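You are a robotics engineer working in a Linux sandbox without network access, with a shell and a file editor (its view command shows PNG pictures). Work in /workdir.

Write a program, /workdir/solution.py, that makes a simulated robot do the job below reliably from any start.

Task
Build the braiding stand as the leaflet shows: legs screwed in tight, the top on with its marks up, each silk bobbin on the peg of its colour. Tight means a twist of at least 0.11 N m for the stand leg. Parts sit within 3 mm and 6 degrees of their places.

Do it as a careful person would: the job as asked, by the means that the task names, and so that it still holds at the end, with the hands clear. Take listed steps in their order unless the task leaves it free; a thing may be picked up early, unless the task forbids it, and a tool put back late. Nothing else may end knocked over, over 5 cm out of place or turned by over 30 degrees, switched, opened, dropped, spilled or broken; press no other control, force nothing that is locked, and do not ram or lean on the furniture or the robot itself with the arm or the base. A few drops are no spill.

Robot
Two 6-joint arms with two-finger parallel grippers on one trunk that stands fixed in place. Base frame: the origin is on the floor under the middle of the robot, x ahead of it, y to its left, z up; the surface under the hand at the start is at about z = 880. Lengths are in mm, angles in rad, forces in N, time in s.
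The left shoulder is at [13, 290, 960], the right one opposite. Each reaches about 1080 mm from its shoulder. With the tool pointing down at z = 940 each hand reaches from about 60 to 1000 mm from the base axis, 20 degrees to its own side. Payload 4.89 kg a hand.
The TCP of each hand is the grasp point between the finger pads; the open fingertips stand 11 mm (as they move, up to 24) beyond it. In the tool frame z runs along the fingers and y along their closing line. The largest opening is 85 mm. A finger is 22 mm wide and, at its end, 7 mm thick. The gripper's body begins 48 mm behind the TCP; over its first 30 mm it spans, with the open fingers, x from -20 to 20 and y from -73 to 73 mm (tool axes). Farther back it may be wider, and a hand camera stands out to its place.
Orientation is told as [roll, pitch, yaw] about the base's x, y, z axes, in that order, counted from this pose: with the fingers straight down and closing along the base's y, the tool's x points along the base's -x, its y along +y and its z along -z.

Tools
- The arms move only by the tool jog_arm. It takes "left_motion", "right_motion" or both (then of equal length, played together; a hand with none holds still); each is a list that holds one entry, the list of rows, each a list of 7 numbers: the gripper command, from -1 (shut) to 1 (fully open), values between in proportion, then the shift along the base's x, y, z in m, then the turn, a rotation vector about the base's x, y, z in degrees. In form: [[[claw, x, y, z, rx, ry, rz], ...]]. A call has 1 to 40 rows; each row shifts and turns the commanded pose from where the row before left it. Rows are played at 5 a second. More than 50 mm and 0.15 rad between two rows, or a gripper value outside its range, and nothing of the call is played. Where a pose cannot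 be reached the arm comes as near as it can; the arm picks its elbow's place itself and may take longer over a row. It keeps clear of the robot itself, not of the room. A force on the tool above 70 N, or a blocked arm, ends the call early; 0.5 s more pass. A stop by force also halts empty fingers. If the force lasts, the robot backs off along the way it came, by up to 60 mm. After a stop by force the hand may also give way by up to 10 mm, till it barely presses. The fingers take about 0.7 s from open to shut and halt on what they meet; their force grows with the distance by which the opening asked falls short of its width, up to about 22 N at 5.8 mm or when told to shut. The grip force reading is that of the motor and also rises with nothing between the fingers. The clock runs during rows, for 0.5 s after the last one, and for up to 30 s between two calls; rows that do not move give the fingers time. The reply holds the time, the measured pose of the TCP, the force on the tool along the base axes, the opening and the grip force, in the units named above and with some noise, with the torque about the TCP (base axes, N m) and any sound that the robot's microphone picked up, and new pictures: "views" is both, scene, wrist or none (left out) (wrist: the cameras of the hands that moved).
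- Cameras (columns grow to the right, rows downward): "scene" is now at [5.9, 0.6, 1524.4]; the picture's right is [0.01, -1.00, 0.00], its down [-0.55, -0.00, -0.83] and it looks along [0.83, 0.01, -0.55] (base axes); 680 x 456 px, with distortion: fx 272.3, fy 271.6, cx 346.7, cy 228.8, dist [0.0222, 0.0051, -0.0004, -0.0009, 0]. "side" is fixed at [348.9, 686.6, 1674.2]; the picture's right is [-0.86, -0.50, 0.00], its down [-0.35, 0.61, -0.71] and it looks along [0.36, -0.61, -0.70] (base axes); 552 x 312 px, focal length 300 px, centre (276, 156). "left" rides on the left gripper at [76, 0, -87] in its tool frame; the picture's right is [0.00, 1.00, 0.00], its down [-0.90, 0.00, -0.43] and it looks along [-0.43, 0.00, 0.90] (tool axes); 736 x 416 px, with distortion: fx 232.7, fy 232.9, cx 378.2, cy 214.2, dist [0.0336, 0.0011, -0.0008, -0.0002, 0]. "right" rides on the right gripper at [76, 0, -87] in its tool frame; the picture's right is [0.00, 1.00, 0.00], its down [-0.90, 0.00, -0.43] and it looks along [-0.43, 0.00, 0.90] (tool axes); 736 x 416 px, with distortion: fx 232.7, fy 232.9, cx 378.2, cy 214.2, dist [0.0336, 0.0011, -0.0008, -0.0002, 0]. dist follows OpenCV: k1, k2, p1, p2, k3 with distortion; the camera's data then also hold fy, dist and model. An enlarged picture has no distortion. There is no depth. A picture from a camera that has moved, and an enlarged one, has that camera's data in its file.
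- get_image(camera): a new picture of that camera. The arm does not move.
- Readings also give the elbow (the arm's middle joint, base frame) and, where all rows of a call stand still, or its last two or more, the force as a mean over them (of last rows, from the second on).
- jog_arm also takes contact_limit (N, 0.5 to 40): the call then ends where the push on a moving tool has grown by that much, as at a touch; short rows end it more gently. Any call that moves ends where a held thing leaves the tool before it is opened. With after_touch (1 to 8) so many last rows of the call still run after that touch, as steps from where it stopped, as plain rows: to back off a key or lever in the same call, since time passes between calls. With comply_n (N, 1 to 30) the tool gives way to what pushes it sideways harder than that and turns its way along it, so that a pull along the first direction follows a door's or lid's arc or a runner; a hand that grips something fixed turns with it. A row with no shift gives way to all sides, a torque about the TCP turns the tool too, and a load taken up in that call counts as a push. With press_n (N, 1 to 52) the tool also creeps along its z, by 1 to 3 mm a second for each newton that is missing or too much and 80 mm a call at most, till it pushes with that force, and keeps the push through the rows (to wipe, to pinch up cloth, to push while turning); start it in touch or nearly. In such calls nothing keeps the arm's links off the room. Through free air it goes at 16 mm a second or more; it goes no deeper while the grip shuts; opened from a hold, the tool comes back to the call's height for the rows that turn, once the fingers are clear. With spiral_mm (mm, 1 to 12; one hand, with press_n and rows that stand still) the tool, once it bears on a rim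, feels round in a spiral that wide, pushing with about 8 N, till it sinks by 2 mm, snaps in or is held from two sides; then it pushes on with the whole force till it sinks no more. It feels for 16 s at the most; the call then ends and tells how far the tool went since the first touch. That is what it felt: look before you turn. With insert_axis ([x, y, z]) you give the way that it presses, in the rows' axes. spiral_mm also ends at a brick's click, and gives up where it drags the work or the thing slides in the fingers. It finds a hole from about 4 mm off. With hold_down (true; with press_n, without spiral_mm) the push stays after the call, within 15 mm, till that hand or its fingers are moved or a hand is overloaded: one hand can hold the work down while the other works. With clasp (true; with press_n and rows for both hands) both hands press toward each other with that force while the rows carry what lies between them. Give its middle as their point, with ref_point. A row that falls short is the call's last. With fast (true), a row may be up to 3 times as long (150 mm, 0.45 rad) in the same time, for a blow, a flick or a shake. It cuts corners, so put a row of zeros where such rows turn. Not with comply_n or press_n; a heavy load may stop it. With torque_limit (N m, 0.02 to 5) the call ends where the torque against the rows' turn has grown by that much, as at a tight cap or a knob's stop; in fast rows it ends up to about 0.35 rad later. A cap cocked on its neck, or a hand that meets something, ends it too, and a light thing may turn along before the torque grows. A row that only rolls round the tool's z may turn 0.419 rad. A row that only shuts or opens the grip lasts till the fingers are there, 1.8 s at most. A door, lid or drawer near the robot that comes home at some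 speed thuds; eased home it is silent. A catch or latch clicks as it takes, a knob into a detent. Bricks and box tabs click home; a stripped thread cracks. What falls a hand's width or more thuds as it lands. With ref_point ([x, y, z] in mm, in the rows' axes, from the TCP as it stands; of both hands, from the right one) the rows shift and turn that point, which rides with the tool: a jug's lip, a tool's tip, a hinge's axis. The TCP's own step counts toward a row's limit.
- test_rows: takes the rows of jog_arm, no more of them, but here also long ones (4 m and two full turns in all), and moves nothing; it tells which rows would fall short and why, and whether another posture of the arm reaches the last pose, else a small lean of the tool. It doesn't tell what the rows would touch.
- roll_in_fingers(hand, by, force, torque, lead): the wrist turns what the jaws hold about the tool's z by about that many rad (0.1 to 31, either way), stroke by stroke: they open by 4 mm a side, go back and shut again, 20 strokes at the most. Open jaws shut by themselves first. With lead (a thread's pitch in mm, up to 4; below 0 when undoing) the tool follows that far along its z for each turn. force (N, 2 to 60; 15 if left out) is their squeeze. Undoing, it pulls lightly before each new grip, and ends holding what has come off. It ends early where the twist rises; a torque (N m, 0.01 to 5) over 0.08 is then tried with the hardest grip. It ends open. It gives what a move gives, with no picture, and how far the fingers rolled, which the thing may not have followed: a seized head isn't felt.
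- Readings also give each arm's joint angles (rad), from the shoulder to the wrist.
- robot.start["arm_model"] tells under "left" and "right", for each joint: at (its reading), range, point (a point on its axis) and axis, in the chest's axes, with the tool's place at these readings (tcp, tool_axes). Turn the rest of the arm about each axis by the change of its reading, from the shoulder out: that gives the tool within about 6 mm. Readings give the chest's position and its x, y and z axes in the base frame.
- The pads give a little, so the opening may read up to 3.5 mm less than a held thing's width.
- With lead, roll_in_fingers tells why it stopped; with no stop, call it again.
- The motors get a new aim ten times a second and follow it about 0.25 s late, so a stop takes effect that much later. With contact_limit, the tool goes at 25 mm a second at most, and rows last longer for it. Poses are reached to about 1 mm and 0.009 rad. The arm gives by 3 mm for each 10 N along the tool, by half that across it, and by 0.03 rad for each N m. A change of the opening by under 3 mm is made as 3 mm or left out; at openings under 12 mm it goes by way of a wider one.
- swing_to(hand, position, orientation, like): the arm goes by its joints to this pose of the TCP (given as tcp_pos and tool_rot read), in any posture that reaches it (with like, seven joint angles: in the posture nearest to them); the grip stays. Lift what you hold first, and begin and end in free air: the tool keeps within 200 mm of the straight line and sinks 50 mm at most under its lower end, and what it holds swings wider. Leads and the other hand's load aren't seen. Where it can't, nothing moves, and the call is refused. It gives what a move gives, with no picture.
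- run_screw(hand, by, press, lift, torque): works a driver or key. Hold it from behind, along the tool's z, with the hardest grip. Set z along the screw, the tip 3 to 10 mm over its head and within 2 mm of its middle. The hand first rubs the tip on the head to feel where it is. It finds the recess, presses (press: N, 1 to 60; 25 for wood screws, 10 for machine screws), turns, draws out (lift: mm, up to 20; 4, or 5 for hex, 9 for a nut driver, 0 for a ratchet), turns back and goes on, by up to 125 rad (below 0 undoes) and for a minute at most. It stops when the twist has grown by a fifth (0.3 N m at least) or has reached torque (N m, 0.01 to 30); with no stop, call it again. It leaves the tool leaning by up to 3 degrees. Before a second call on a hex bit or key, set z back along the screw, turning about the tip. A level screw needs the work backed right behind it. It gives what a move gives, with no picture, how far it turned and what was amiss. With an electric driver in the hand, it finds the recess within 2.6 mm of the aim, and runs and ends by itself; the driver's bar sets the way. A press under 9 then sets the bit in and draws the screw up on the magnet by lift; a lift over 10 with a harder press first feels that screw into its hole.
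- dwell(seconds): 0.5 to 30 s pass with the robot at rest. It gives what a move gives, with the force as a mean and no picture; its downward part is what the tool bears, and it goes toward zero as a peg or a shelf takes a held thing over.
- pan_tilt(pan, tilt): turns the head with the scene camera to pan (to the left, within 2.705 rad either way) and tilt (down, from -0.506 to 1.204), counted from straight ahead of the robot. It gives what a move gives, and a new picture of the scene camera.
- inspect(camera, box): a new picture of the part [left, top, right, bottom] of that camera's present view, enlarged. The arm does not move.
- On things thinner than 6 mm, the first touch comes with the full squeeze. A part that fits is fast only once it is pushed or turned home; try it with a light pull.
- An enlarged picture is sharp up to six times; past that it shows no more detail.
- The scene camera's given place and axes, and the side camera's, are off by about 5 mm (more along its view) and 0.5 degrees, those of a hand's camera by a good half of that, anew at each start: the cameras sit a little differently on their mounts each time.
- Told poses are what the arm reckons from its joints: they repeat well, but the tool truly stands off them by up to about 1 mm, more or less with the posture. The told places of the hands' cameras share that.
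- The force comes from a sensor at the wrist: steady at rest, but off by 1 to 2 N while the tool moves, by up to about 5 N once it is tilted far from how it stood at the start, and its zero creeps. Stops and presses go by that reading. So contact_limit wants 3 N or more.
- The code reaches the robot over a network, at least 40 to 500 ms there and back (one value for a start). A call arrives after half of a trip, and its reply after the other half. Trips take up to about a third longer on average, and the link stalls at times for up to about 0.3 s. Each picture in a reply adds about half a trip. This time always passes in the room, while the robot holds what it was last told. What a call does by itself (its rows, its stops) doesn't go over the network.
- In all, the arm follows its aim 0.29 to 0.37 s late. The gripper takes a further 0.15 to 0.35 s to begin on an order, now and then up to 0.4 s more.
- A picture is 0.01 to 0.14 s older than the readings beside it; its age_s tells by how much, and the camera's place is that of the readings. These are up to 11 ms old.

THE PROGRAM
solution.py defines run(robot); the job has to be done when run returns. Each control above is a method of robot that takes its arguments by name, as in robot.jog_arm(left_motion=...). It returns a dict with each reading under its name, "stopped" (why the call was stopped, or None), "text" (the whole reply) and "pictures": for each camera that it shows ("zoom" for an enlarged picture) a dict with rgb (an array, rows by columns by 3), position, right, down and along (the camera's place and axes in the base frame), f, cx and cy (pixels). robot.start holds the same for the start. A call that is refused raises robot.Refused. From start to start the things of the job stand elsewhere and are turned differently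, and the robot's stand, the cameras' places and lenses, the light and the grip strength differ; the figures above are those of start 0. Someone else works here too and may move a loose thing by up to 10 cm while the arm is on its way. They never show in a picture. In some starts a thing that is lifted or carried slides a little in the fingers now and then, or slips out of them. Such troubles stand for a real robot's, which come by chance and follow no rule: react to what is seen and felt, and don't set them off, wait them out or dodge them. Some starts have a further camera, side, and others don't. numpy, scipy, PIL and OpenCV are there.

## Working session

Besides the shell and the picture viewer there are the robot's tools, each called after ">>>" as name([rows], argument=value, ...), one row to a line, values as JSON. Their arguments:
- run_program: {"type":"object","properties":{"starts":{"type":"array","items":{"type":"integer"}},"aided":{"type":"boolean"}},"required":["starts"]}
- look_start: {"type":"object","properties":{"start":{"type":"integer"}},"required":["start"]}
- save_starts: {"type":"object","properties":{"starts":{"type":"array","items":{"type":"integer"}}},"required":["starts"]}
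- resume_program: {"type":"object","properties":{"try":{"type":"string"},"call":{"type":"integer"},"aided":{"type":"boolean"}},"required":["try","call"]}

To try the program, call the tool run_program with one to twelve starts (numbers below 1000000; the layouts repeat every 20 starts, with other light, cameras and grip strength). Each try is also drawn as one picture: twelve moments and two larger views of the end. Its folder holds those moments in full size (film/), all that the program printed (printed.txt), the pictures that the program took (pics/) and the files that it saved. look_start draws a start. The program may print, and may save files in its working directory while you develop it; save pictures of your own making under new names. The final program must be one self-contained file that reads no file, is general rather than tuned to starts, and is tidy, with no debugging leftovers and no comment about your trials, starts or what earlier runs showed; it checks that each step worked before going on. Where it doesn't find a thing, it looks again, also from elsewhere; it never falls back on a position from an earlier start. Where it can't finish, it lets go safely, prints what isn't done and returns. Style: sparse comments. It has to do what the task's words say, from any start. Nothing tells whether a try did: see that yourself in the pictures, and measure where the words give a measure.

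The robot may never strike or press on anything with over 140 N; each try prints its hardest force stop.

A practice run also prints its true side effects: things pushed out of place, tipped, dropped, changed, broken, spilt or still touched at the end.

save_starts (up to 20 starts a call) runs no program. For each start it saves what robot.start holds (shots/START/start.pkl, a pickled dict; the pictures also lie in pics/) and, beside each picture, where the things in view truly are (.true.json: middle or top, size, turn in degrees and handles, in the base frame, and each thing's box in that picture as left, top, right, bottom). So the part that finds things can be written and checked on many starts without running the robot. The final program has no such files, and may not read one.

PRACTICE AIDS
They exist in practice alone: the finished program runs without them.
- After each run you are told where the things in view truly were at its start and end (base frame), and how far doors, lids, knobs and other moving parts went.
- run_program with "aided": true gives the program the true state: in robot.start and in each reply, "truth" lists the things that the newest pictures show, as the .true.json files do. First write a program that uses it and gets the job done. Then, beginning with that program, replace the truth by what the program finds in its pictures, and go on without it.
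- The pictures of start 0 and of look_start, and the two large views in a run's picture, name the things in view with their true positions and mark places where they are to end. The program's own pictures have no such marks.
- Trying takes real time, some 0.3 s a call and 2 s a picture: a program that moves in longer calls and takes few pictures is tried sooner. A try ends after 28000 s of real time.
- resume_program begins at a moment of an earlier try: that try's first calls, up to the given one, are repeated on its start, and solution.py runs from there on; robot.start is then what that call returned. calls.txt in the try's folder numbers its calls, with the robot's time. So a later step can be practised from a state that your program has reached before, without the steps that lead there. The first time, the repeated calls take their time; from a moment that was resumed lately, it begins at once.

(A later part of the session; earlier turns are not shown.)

View /workdir/v/m0.png

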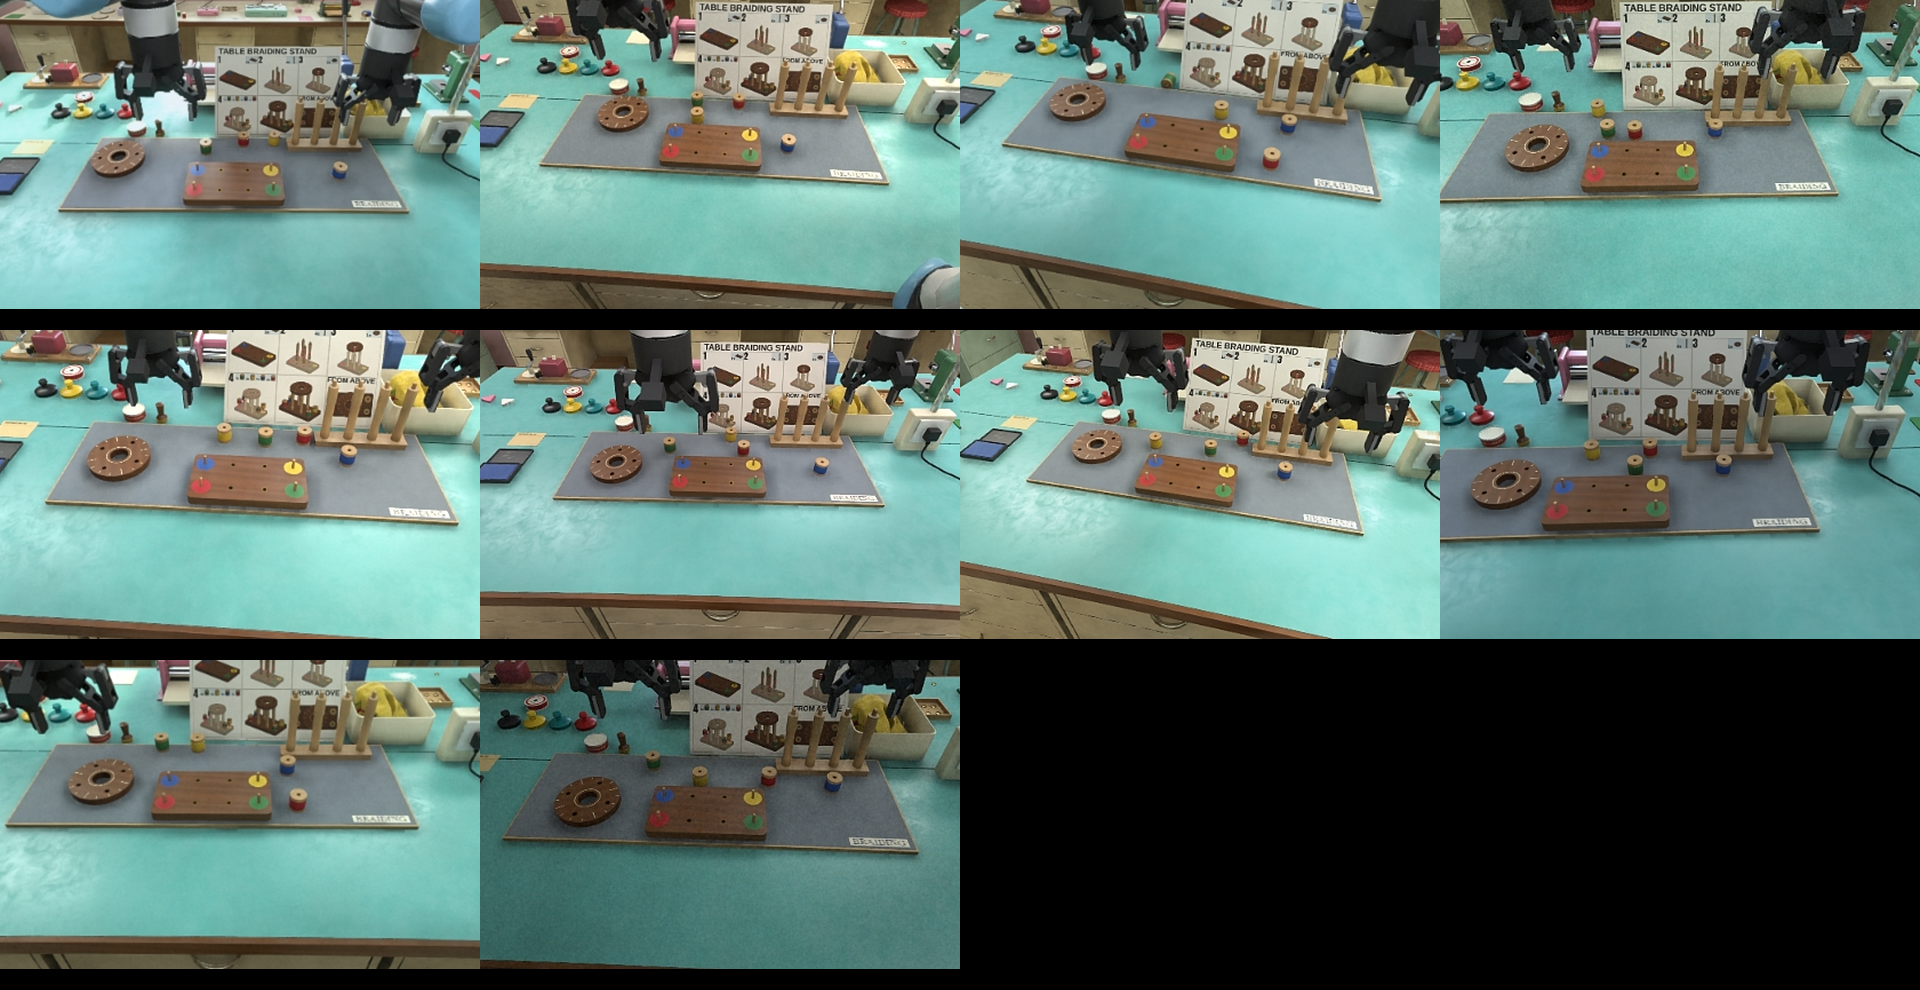

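View /workdir/v/m1.png

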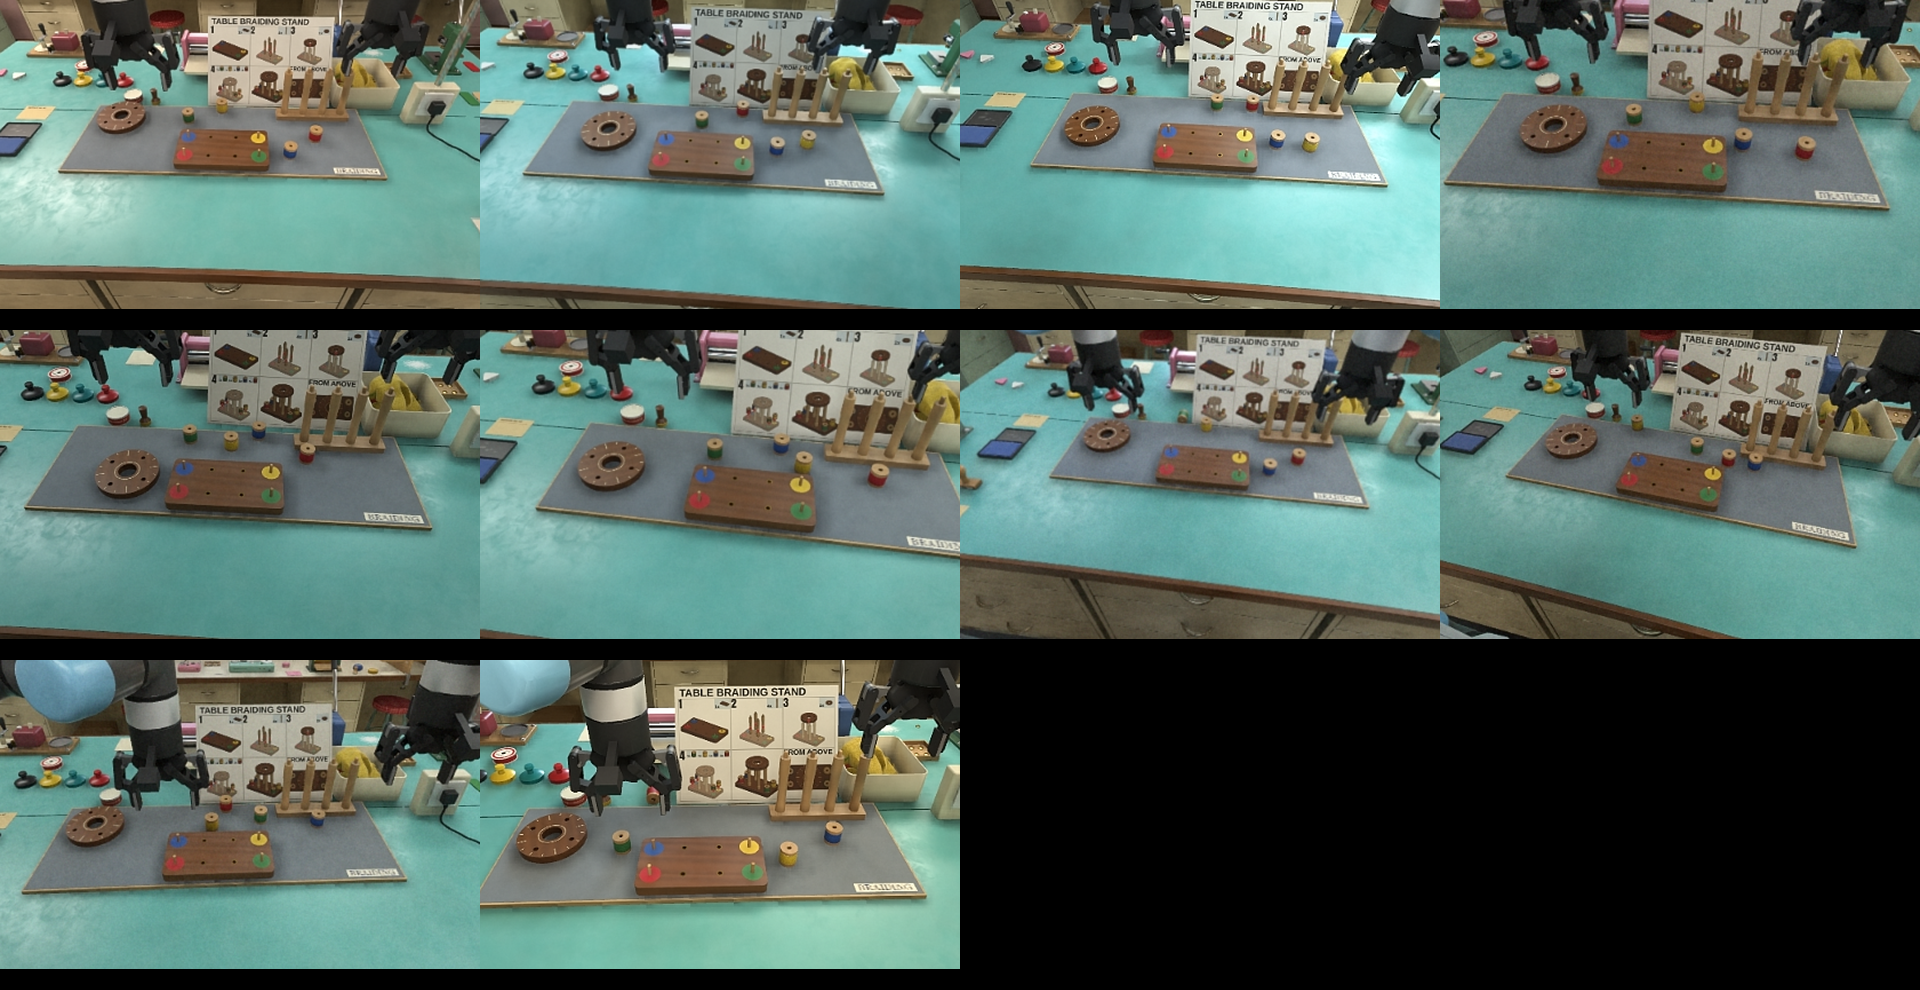

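```bash
cd /workdir; python3 -c "
import json,glob
for s in (2,16,19):
    for f in glob.glob(f'shots/{s}/pics/*.true.json'):
        for t in json.load(open(f))['things']:
            if t['name']=='silk bobbin' and t['tilt']>0: print(s,f,t)
for s in (3,5,13,15):
  for f in glob.glob(f'shots/{s}/pics/*.true.json'):
        for t in json.load(open(f))['things']:
            if t['name'] in ('leaflet','paste dauber','paste pot','sewing basket'): print(s,t)
"
cat > solution.py <<'E'
import numpy as np
def move(robot, hand, st, p, claw=1.0, **kw):
    d=(np.array(p,float)-np.array(st[hand+'_tcp_pos']))/1000
    n=int(np.ceil(np.linalg.norm(d)/0.04))
    rows=[[claw,*(d/n),0,0,0] for _ in range(n)]
    return robot.jog_arm(**{hand+'_motion':[rows]},**kw)
def run(robot):
    st=robot.start
    print([m for m in dir(robot) if not m.startswith('_')])
    st=move(robot,'left',st,[450,400,1225])
    st=move(robot,'right',st,[450,-450,1225])
    print(st['text'])
    r=robot.get_image(camera='scene')
    print(r['text']); print(r.keys())
    r=robot.inspect(camera='scene',box=[322,165,448,255])
    print(r['text']); print({k:v for k,v in r['pictures']['zoom'].items() if k!='rgb'}, r['pictures']['zoom']['rgb'].shape)
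    r=robot.inspect(camera='scene',box=[290,235,400,315])
    r=robot.inspect(camera='scene',box=[380,200,480,280])
    r=robot.inspect(camera='scene',box=[200,235,290,300])
    r=robot.inspect(camera='scene',box=[170,190,520,330])
    print({k:v for k,v in r['pictures']['zoom'].items() if k!='rgb'}, r['pictures']['zoom']['rgb'].shape)
    st=move(robot,'right',st,[602,15,1100],views='wrist')
    print(st['text'])
    r=robot.inspect(camera='right',box=[200,60,560,280])
    st=move(robot,'right',st,[602,15,1000],views='wrist')
    st=move(robot,'right',st,[602,15,1150])
    st=move(robot,'right',st,[730,-265,1150],views='wrist')
    r=robot.inspect(camera='right',box=[200,60,560,280])
    st=move(robot,'left',st,[720,359,1050],views='wrist')
    r=robot.inspect(camera='left',box=[250,100,510,280])
    print(st['text'])
E
```

```text
2 shots/2/pics/000_side.true.json {'name': 'silk bobbin', 'centre': [849.0, 267.0, 897.0], 'size': [36.0, 34.0, 40.0], 'yaw': 83.0, 'tilt': 90, 'foot_top_z': [875.0, 920.0], 'box': [314, 135, 330, 149]}
2 shots/2/pics/000_scene.true.json {'name': 'silk bobbin', 'centre': [849.0, 267.0, 897.0], 'size': [36.0, 34.0, 40.0], 'yaw': 83.0, 'tilt': 90, 'foot_top_z': [875.0, 920.0], 'box': [316, 193, 329, 207]}
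2 shots/2/pics/000_right.true.json {'name': 'silk bobbin', 'centre': [849.0, 267.0, 897.0], 'size': [36.0, 34.0, 40.0], 'yaw': 83.0, 'tilt': 90, 'foot_top_z': [875.0, 920.0], 'box': [553, 311, 571, 325]}
2 shots/2/pics/000_left.true.json {'name': 'silk bobbin', 'centre': [849.0, 267.0, 897.0], 'size': [36.0, 34.0, 40.0], 'yaw': 83.0, 'tilt': 90, 'foot_top_z': [875.0, 920.0], 'box': [356, 297, 377, 326]}
16 shots/16/pics/000_side.true.json {'name': 'silk bobbin', 'centre': [849.0, 167.0, 897.0], 'size': [36.0, 34.0, 40.0], 'yaw': -89.0, 'tilt': 90, 'foot_top_z': [873.0, 922.0], 'box': [235, 236, 255, 256]}
16 shots/16/pics/000_scene.true.json {'name': 'silk bobbin', 'centre': [849.0, 167.0, 897.0], 'size': [36.0, 34.0, 40.0], 'yaw': -89.0, 'tilt': 90, 'foot_top_z': [873.0, 922.0], 'box': [330, 199, 340, 212]}
16 shots/16/pics/000_right.true.json {'name': 'silk bobbin', 'centre': [849.0, 167.0, 897.0], 'size': [36.0, 34.0, 40.0], 'yaw': -89.0, 'tilt': 90, 'foot_top_z': [873.0, 922.0], 'box': [550, 305, 579, 333]}
16 shots/16/pics/000_left.true.json {'name': 'silk bobbin', 'centre': [849.0, 167.0, 897.0], 'size': [36.0, 34.0, 40.0], 'yaw': -89.0, 'tilt': 90, 'foot_top_z': [873.0, 922.0], 'box': [329, 309, 348, 337]}
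19 shots/19/pics/000_side.true.json {'name': 'silk bobbin', 'centre': [858.0, 143.0, 897.0], 'size': [36.0, 34.0, 40.0], 'yaw': -85.0, 'tilt': 90, 'foot_top_z': [875.0, 920.0], 'box': [209, 165, 224, 177]}
19 shots/19/pics/000_scene.true.json {'name': 'silk bobbin', 'centre': [858.0, 143.0, 897.0], 'size': [36.0, 34.0, 40.0], 'yaw': -85.0, 'tilt': 90, 'foot_top_z': [875.0, 920.0], 'box': [286, 241, 297, 256]}
19 shots/19/pics/000_right.true.json {'name': 'silk bobbin', 'centre': [858.0, 143.0, 897.0], 'size': [36.0, 34.0, 40.0], 'yaw': -85.0, 'tilt': 90, 'foot_top_z': [875.0, 920.0], 'box': [539, 290, 561, 314]}
19 shots/19/pics/000_left.true.json {'name': 'silk bobbin', 'centre': [858.0, 143.0, 897.0], 'size': [36.0, 34.0, 40.0], 'yaw': -85.0, 'tilt': 90, 'foot_top_z': [875.0, 920.0], 'box': [385, 322, 402, 348]}
3 {'name': 'paste dauber', 'centre': [800.0, 320.0, 909.0], 'size': [32.0, 32.0, 59.0], 'yaw': 90.0, 'tilt': 0, 'foot_top_z': [880.0, 939.0]}
3 {'name': 'paste pot', 'centre': [810.0, 400.0, 894.0], 'size': [62.0, 62.0, 29.0], 'yaw': -90.0, 'tilt': 0, 'foot_top_z': [880.0, 909.0]}
3 {'name': 'paste dauber', 'centre': [800.0, 320.0, 909.0], 'size': [32.0, 32.0, 59.0], 'yaw': 90.0, 'tilt': 0, 'foot_top_z': [880.0, 939.0], 'box': [237, 209, 249, 227]}
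3 {'name': 'paste pot', 'centre': [810.0, 400.0, 894.0], 'size': [62.0, 62.0, 29.0], 'yaw': -90.0, 'tilt': 0, 'foot_top_z': [880.0, 909.0], 'box': [208, 210, 230, 228]}
3 {'name': 'paste dauber', 'centre': [800.0, 320.0, 909.0], 'size': [32.0, 32.0, 59.0], 'yaw': 90.0, 'tilt': 0, 'foot_top_z': [880.0, 939.0], 'box': [577, 291, 610, 319]}
3 {'name': 'paste pot', 'centre': [810.0, 400.0, 894.0], 'size': [62.0, 62.0, 29.0], 'yaw': -90.0, 'tilt': 0, 'foot_top_z': [880.0, 909.0], 'box': [602, 290, 644, 320]}
3 {'name': 'paste dauber', 'centre': [800.0, 320.0, 909.0], 'size': [32.0, 32.0, 59.0], 'yaw': 90.0, 'tilt': 0, 'foot_top_z': [880.0, 939.0], 'box': [412, 263, 431, 295]}
3 {'name': 'paste pot', 'centre': [810.0, 400.0, 894.0], 'size': [62.0, 62.0, 29.0], 'yaw': -90.0, 'tilt': 0, 'foot_top_z': [880.0, 909.0], 'box': [444, 262, 464, 297]}
5 {'name': 'leaflet', 'centre': [930.0, -128.0, 1013.0], 'size': [420.0, 193.0, 265.0], 'yaw': -90.0, 'tilt': 0, 'foot_top_z': [880.0, 1145.0], 'box': [172, 44, 281, 164]}
5 {'name': 'sewing basket', 'centre': [930.0, -452.0, 925.0], 'size': [205.0, 205.0, 90.0], 'yaw': -90.0, 'tilt': 0, 'foot_top_z': [880.0, 970.0], 'box': [268, 65, 312, 110]}
5 {'name': 'leaflet', 'centre': [930.0, -128.0, 1013.0], 'size': [420.0, 193.0, 265.0], 'yaw': -90.0, 'tilt': 0, 'foot_top_z': [880.0, 1145.0], 'box': [332, 140, 445, 222]}
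5 {'name': 'sewing basket', 'centre': [930.0, -452.0, 925.0], 'size': [205.0, 205.0, 90.0], 'yaw': -90.0, 'tilt': 0, 'foot_top_z': [880.0, 970.0], 'box': [439, 178, 502, 223]}
5 {'name': 'leaflet', 'centre': [930.0, -128.0, 1013.0], 'size': [420.0, 193.0, 265.0], 'yaw': -90.0, 'tilt': 0, 'foot_top_z': [880.0, 1145.0], 'box': [374, 274, 650, 437]}
5 {'name': 'sewing basket', 'centre': [930.0, -452.0, 925.0], 'size': [205.0, 205.0, 90.0], 'yaw': -90.0, 'tilt': 0, 'foot_top_z': [880.0, 970.0], 'box': [254, 273, 371, 389]}
5 {'name': 'leaflet', 'centre': [930.0, -128.0, 1013.0], 'size': [420.0, 193.0, 265.0], 'yaw': -90.0, 'tilt': 0, 'foot_top_z': [880.0, 1145.0], 'box': [177, 322, 378, 433]}
5 {'name': 'sewing basket', 'centre': [930.0, -452.0, 925.0], 'size': [205.0, 205.0, 90.0], 'yaw': -90.0, 'tilt': 0, 'foot_top_z': [880.0, 970.0], 'box': [92, 323, 204, 413]}
13 {'name': 'paste dauber', 'centre': [800.0, 320.0, 909.0], 'size': [32.0, 32.0, 59.0], 'yaw': 90.0, 'tilt': 0, 'foot_top_z': [880.0, 939.0]}
13 {'name': 'leaflet', 'centre': [880.0, -78.0, 1013.0], 'size': [420.0, 193.0, 265.0], 'yaw': -90.0, 'tilt': 0, 'foot_top_z': [880.0, 1145.0], 'box': [12, 201, 282, 312]}
13 {'name': 'paste pot', 'centre': [810.0, 400.0, 894.0], 'size': [62.0, 62.0, 29.0], 'yaw': -90.0, 'tilt': 0, 'foot_top_z': [880.0, 909.0]}
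13 {'name': 'paste dauber', 'centre': [800.0, 320.0, 909.0], 'size': [32.0, 32.0, 59.0], 'yaw': 90.0, 'tilt': 0, 'foot_top_z': [880.0, 939.0], 'box': [253, 193, 266, 214]}
13 {'name': 'leaflet', 'centre': [880.0, -78.0, 1013.0], 'size': [420.0, 193.0, 265.0], 'yaw': -90.0, 'tilt': 0, 'foot_top_z': [880.0, 1145.0], 'box': [321, 109, 476, 222]}
13 {'name': 'paste pot', 'centre': [810.0, 400.0, 894.0], 'size': [62.0, 62.0, 29.0], 'yaw': -90.0, 'tilt': 0, 'foot_top_z': [880.0, 909.0], 'box': [223, 193, 246, 213]}
13 {'name': 'paste dauber', 'centre': [800.0, 320.0, 909.0], 'size': [32.0, 32.0, 59.0], 'yaw': 90.0, 'tilt': 0, 'foot_top_z': [880.0, 939.0], 'box': [620, 280, 666, 312]}
13 {'name': 'leaflet', 'centre': [880.0, -78.0, 1013.0], 'size': [420.0, 193.0, 265.0], 'yaw': -90.0, 'tilt': 0, 'foot_top_z': [880.0, 1145.0], 'box': [325, 279, 598, 434]}
13 {'name': 'paste pot', 'centre': [810.0, 400.0, 894.0], 'size': [62.0, 62.0, 29.0], 'yaw': -90.0, 'tilt': 0, 'foot_top_z': [880.0, 909.0], 'box': [650, 279, 705, 314]}
13 {'name': 'paste dauber', 'centre': [800.0, 320.0, 909.0], 'size': [32.0, 32.0, 59.0], 'yaw': 90.0, 'tilt': 0, 'foot_top_z': [880.0, 939.0], 'box': [420, 282, 439, 313]}
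13 {'name': 'leaflet', 'centre': [880.0, -78.0, 1013.0], 'size': [420.0, 193.0, 265.0], 'yaw': -90.0, 'tilt': 0, 'foot_top_z': [880.0, 1145.0], 'box': [36, 282, 344, 442]}
13 {'name': 'paste pot', 'centre': [810.0, 400.0, 894.0], 'size': [62.0, 62.0, 29.0], 'yaw': -90.0, 'tilt': 0, 'foot_top_z': [880.0, 909.0], 'box': [450, 280, 476, 313]}
15 {'name': 'leaflet', 'centre': [880.0, -128.0, 1013.0], 'size': [420.0, 193.0, 265.0], 'yaw': -90.0, 'tilt': 0, 'foot_top_z': [880.0, 1145.0], 'box': [22, 269, 308, 312]}
15 {'name': 'sewing basket', 'centre': [880.0, -452.0, 925.0], 'size': [205.0, 205.0, 90.0], 'yaw': -90.0, 'tilt': 0, 'foot_top_z': [880.0, 970.0], 'box': [0, 235, 107, 312]}
15 {'name': 'leaflet', 'centre': [880.0, -128.0, 1013.0], 'size': [420.0, 193.0, 265.0], 'yaw': -90.0, 'tilt': 0, 'foot_top_z': [880.0, 1145.0], 'box': [360, 113, 525, 233]}
15 {'name': 'sewing basket', 'centre': [880.0, -452.0, 925.0], 'size': [205.0, 205.0, 90.0], 'yaw': -90.0, 'tilt': 0, 'foot_top_z': [880.0, 970.0], 'box': [509, 172, 604, 241]}
15 {'name': 'leaflet', 'centre': [880.0, -128.0, 1013.0], 'size': [420.0, 193.0, 265.0], 'yaw': -90.0, 'tilt': 0, 'foot_top_z': [880.0, 1145.0], 'box': [350, 258, 642, 436]}
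15 {'name': 'sewing basket', 'centre': [880.0, -452.0, 925.0], 'size': [205.0, 205.0, 90.0], 'yaw': -90.0, 'tilt': 0, 'foot_top_z': [880.0, 970.0], 'box': [207, 256, 354, 377]}
15 {'name': 'leaflet', 'centre': [880.0, -128.0, 1013.0], 'size': [420.0, 193.0, 265.0], 'yaw': -90.0, 'tilt': 0, 'foot_top_z': [880.0, 1145.0], 'box': [103, 292, 346, 437]}
15 {'name': 'sewing basket', 'centre': [880.0, -452.0, 925.0], 'size': [205.0, 205.0, 90.0], 'yaw': -90.0, 'tilt': 0, 'foot_top_z': [880.0, 970.0], 'box': [3, 293, 160, 389]}
```

>>> run_program(starts=[0], aided=true)

```text
start 0: the program ran to its end; ended at 18 s after 16 calls; force stops 0; side effects: none; picture: runs/002_start0/film.png
truly, at the start (base frame, mm): round stand top middle [704.0, 359.0, 901.0], turned -34.0 degrees; silk bobbin middle [783.0, -13.0, 912.0], turned -179.0 degrees; silk bobbin middle [640.0, -279.0, 912.0], turned -85.0 degrees; silk bobbin middle [787.0, -111.0, 912.0], turned -89.0 degrees; silk bobbin middle [745.0, 103.0, 912.0], turned -61.0 degrees; stand leg middle [770.0, -175.0, 988.0], turned -90.0 degrees; stand leg middle [770.0, -235.0, 988.0], turned -90.0 degrees; stand leg middle [770.0, -295.0, 988.0], turned -90.0 degrees; stand leg middle [770.0, -355.0, 988.0], turned -90.0 degrees; braiding stand base middle [602.0, 15.0, 917.0], turned -90.0 degrees; braiding stand board middle [670.0, 15.0, 895.0], turned -90.0 degrees
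truly, at the end (base frame, mm): round stand top middle [704.0, 359.0, 901.0], turned -34.0 degrees; silk bobbin middle [783.0, -13.0, 912.0], turned -179.0 degrees; silk bobbin middle [640.0, -279.0, 912.0], turned -85.0 degrees; silk bobbin middle [787.0, -111.0, 912.0], turned -89.0 degrees; silk bobbin middle [745.0, 103.0, 912.0], turned -61.0 degrees; stand leg middle [770.0, -175.0, 988.0], turned -90.0 degrees; stand leg middle [770.0, -235.0, 988.0], turned -90.0 degrees; stand leg middle [770.0, -295.0, 988.0], turned -90.0 degrees; stand leg middle [770.0, -355.0, 988.0], turned -90.0 degrees; paste pot middle [860.0, 350.0, 894.0], turned -90.0 degrees; paste dauber middle [850.0, 270.0, 909.0], turned 90.0 degrees; pattern weight middle [970.0, 420.0, 902.0], turned 90.0 degrees; leaflet middle [930.0, -128.0, 1013.0], turned -90.0 degrees; pattern weight middle [970.0, 500.0, 902.0], turned 90.0 degrees; repair ticket middle [780.0, 660.0, 881.0], turned -90.0 degrees; ink pad middle [650.0, 660.0, 888.0], turned -90.0 degrees
truly, parts that move: bag sealer arm turns from 20 (shut) to 0 (open) degrees: 20 at the start, 20 to 20 on the way, 20 at the end; packing table top center drawer slides from 0 (shut) to 288 (open) mm: 0 at the start, 0 to 0 on the way, 0 at the end
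0.269, 0.0, 1.59, 1.321, 1.567, -0.431]
right_elbow: [-40.1, -367.0, 1370.0]
right joints allow a turn about the tool's z of: [3.491, -2.618]
chest position: [-0.0, 0.2, 960.1]
chest axes: [[1.0, 0.0, 0.0], [0.0, 1.0, -0.0001], [0.0, 0.0001, 1.0]]
head pan, tilt: [0.005, 0.583]
taken
dict_keys(['stopped', 'text', 'taken', 'truth', 'pictures'])
5.05 times; it has an f, cx and cy of its own
{'position': array([5.9000e+00, 5.0000e-01, 1.5244e+03]), 'right': array([ 0.006, -1.   ,  0.   ]), 'down': array([-0.5504, -0.0033, -0.8349]), 'along': array([ 0.8349,  0.005 , -0.5504]), 'f': 1376.4, 'cx': 146.7, 'cy': 322.7, 'age_s': 0.126} (455, 680, 3)
{'position': array([5.9000e+00, 6.0000e-01, 1.5244e+03]), 'right': array([ 0.006, -1.   ,  0.   ]), 'down': array([-0.5504, -0.0033, -0.8349]), 'along': array([ 0.8349,  0.005 , -0.5504]), 'f': 534.4, 'cx': 342.6, 'cy': 166.5, 'age_s': 0.14} (455, 680, 3)
clock: 9.0
left_tcp_pos: [450.1, 399.6, 1225.4]
left_tool_rot: [0.002, 0.0, 0.004]
left_force: [-0.4, -0.5, -0.5]
left_torque: [0.05, -0.07, 0.0]
left_grip_width: 85.1
left_grip_force: 0.1
left_joint angles: [-0.297, -0.269, 0.0, 1.588, 1.319, 1.573, -0.293]
left_elbow: [-46.0, 380.0, 1369.8]
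right_tcp_pos: [602.6, 16.0, 1099.6]
right_tool_rot: [-0.002, 0.0, 0.0]
right_force: [-0.3, -0.2, 0.3]
right_torque: [0.02, -0.04, -0.01]
right_grip_width: 85.1
right_grip_force: 0.0
right_joint angles: [0.483, 0.468, 0.0, 1.098, 1.564, 1.573, 0.483]
right_elbow: [226.0, -325.0, 1338.9]
right joints allow a turn about the tool's z of: [2.443, -3.491]
chest position: [-0.1, 0.1, 960.1]
chest axes: [[1.0, 0.0001, 0.0001], [-0.0001, 1.0, 0.0001], [-0.0001, -0.0001, 1.0]]
head pan, tilt: [0.005, 0.583]
clock: 17.6
left_tcp_pos: [720.4, 358.5, 1050.3]
left_tool_rot: [0.002, 0.002, 0.002]
left_force: [-0.1, 0.4, 0.0]
left_torque: [-0.07, -0.01, 0.0]
left_grip_width: 85.1
left_grip_force: 0.0
left_joint angles: [-0.11, 0.394, 0.0, 1.33, 1.723, 1.573, -0.108]
left_elbow: [223.1, 430.9, 1351.8]
right_tcp_pos: [729.2, -264.8, 1151.0]
right_tool_rot: [0.0, -0.002, 0.0]
right_force: [-0.3, 0.0, -0.2]
right_torque: [-0.01, -0.03, 0.0]
right_grip_width: 85.1
right_grip_force: 0.1
right_joint angles: [0.031, 0.45, 0.0, 0.991, 1.443, 1.571, 0.031]
right_elbow: [245.0, -407.1, 1343.1]
left joints allow a turn about the tool's z of: [2.793, -3.142]
chest position: [-0.1, 0.1, 960.1]
chest axes: [[1.0, -0.0001, 0.0002], [0.0001, 1.0, 0.0001], [-0.0002, -0.0001, 1.0]]
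head pan, tilt: [0.005, 0.583]
```

```bash
cd /workdir; ls -R runs/002_start0; head -30 runs/002_start0/printed.txt; cat runs/002_start0/calls.txt
```

```text
runs/002_start0:
calls.txt
film
film.png
pics
printed.txt
solution.py

runs/002_start0/film:
00_0s.png
01_0s.png
02_4s.png
03_4s.png
04_4s.png
05_11s.png
06_11s.png
07_18s.png
08_18s.png
09_18s.png
10_18s.png
11_18s.png

runs/002_start0/pics:
000_left.json
000_left.png
000_right.json
000_right.png
000_scene.json
000_scene.png
000_side.json
000_side.png
003_scene.json
003_scene.png
004_zoom.json
004_zoom.png
005_zoom.json
005_zoom.png
006_zoom.json
006_zoom.png
007_zoom.json
007_zoom.png
008_zoom.json
008_zoom.png
009_right.json
009_right.png
010_zoom.json
010_zoom.png
011_right.json
011_right.png
014_right.json
014_right.png
015_zoom.json
015_zoom.png
016_left.json
016_left.png
018_zoom.json
018_zoom.png
['Refused', 'start']
clock: 4.1
left_tcp_pos: [450.3, 399.7, 1225.1]
left_tool_rot: [0.002, 0.0, 0.004]
left_force: [0.0, -0.3, 0.1]
left_torque: [0.07, -0.02, 0.01]
left_grip_width: 85.1
left_grip_force: 0.2
left_joint angles: [-0.297, -0.269, 0.0, 1.588, 1.319, 1.573, -0.293]
left_elbow: [-46.0, 380.0, 1369.8]
right_tcp_pos: [449.7, -450.1, 1225.0]
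right_tool_rot: [0.004, -0.001, 0.0]
right_force: [0.0, 0.3, -0.1]
right_torque: [-0.04, 0.02, 0.0]
right_grip_width: 85.1
right_grip_force: 0.0
right_joint angles: [-0.429, -0.269, 0.0, 1.59, 1.321, 1.567, -0.431]
right_elbow: [-40.1, -367.0, 1370.0]
right joints allow a turn about the tool's z of: [3.491, -2.618]
chest position: [-0.0, 0.2, 960.1]
chest axes: [[1.0, 0.0, 0.0], [0.0, 1.0, -0.0001], [0.0, 0.0001, 1.0]]
head pan, tilt: [0.005, 0.583]
taken
dict_keys(['stopped', 'text', 'taken', 'truth', 'pictures'])
5.05 times; it has an f, cx and cy of its own
{'position': array([5.9000e+00, 5.0000e-01, 1.5244e+03]), 'right': array([ 0.006, -1.   ,  0.   ]), 'down': array([-0.5504, -0.0033, -0.8349]), 'along': array([ 0.8349,  0.005 , -0.5504]), 'f': 1376.4, 'cx': 146.7, 'cy': 322.7, 'age_s': 0.126} (455, 680, 3)
{'position': array([5.9000e+00, 6.0000e-01, 1.5244e+03]), 'right': array([ 0.006, -1.   ,  0.   ]), 'down': array([-0.5504, -0.0033, -0.8349]), 'along': array([ 0.8349,  0.005 , -0.5504]), 'f': 534.4, 'cx': 342.6, 'cy': 166.5, 'age_s': 0.14} (455, 680, 3)
clock: 9.0
left_tcp_pos: [450.1, 399.6, 1225.4]
left_tool_rot: [0.002, 0.0, 0.004]
1 2.1 s jog_arm
2 4.1 s jog_arm
3 4.3 s get_image
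4 4.5 s inspect
5 4.8 s inspect
6 5.0 s inspect
7 5.3 s inspect
8 5.5 s inspect
9 9.0 s jog_arm
10 9.2 s inspect
11 10.7 s jog_arm
12 12.3 s jog_arm
13 14.7 s jog_arm
14 14.9 s inspect
15 17.6 s jog_arm
16 17.9 s inspect
```

View /workdir/runs/002_start0/film.png

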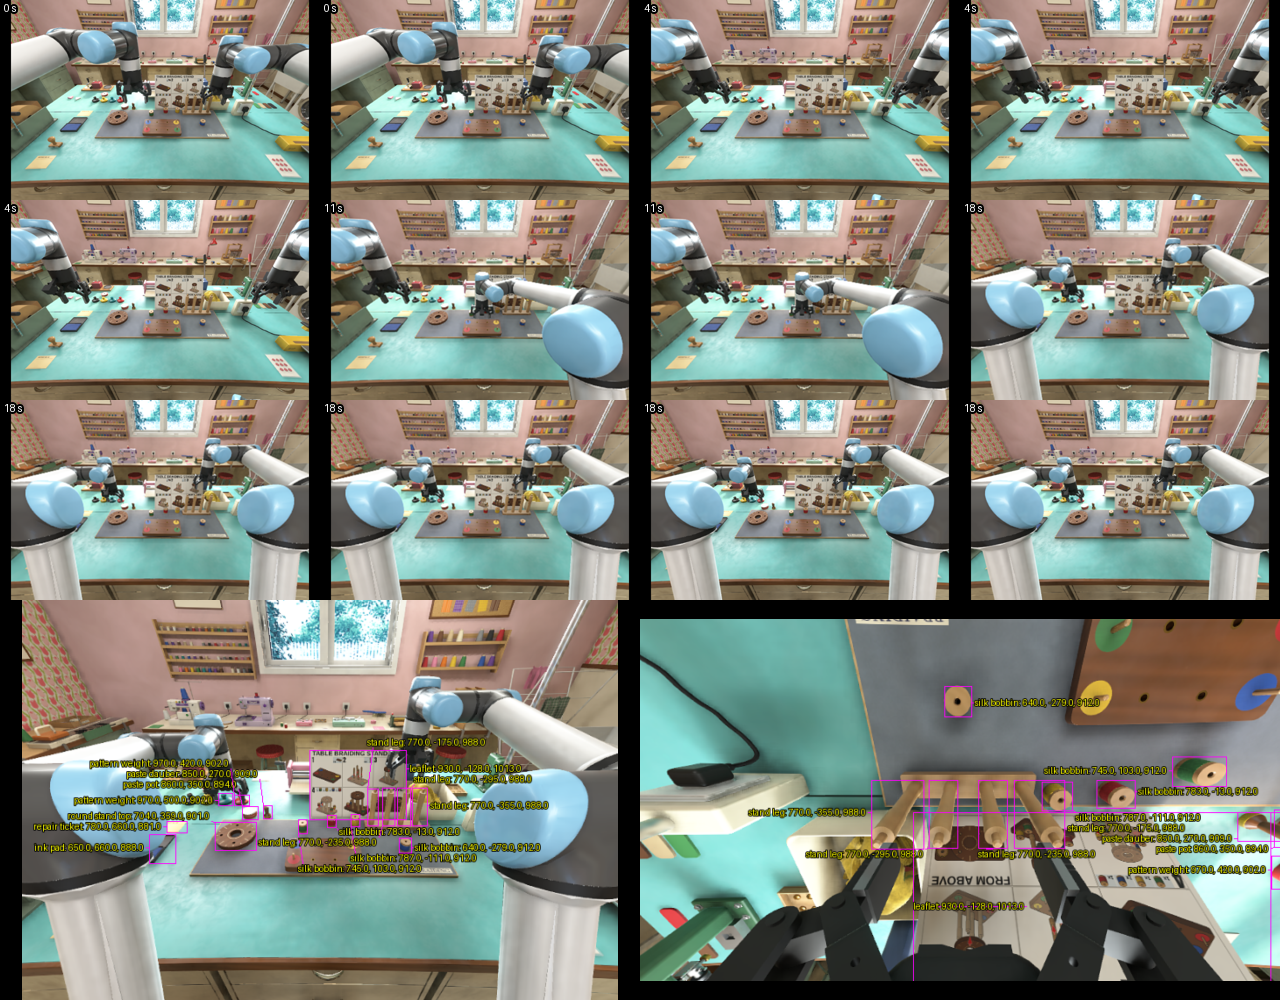

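View /workdir/runs/002_start0/pics/004_zoom.png

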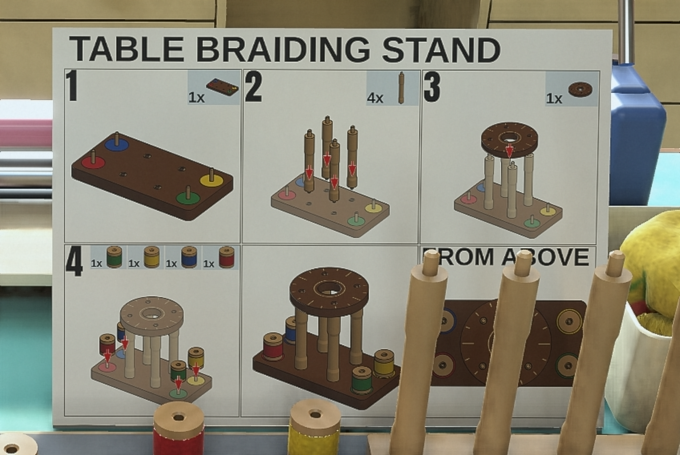

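```bash
cd /workdir; cat > mont.py <<'E'
import sys
from PIL import Image, ImageDraw
out=sys.argv[1]; cols=int(sys.argv[2]); fs=sys.argv[3:]
sc=1.0
if fs[0].replace('.','').isdigit(): sc=float(fs[0]); fs=fs[1:]
ims=[Image.open(f).convert('RGB') for f in fs]
ims=[i.resize((int(i.width*sc),int(i.height*sc)),Image.LANCZOS) for i in ims]
w=max(i.width for i in ims); h=max(i.height for i in ims)
W=Image.new('RGB',(w*cols,h*((len(ims)+cols-1)//cols)))
d=ImageDraw.Draw(W)
for k,i in enumerate(ims):
    W.paste(i,((k%cols)*w,(k//cols)*h)); d.text(((k%cols)*w+3,(k//cols)*h+3),'/'.join(fs[k].replace('/pics','').split('/')[-2:]),fill=(255,255,0),stroke_width=1,stroke_fill=(0,0,0))
W.save(out)
E
P=runs/002_start0/pics; python3 mont.py v/a.png 2 $P/005_zoom.png $P/006_zoom.png $P/007_zoom.png $P/008_zoom.png;  python3 mont.py v/b.png 2 $P/009_right.png $P/010_zoom.png $P/011_right.png $P/015_zoom.png $P/016_left.png $P/018_zoom.png
```

```text
(no output)
```

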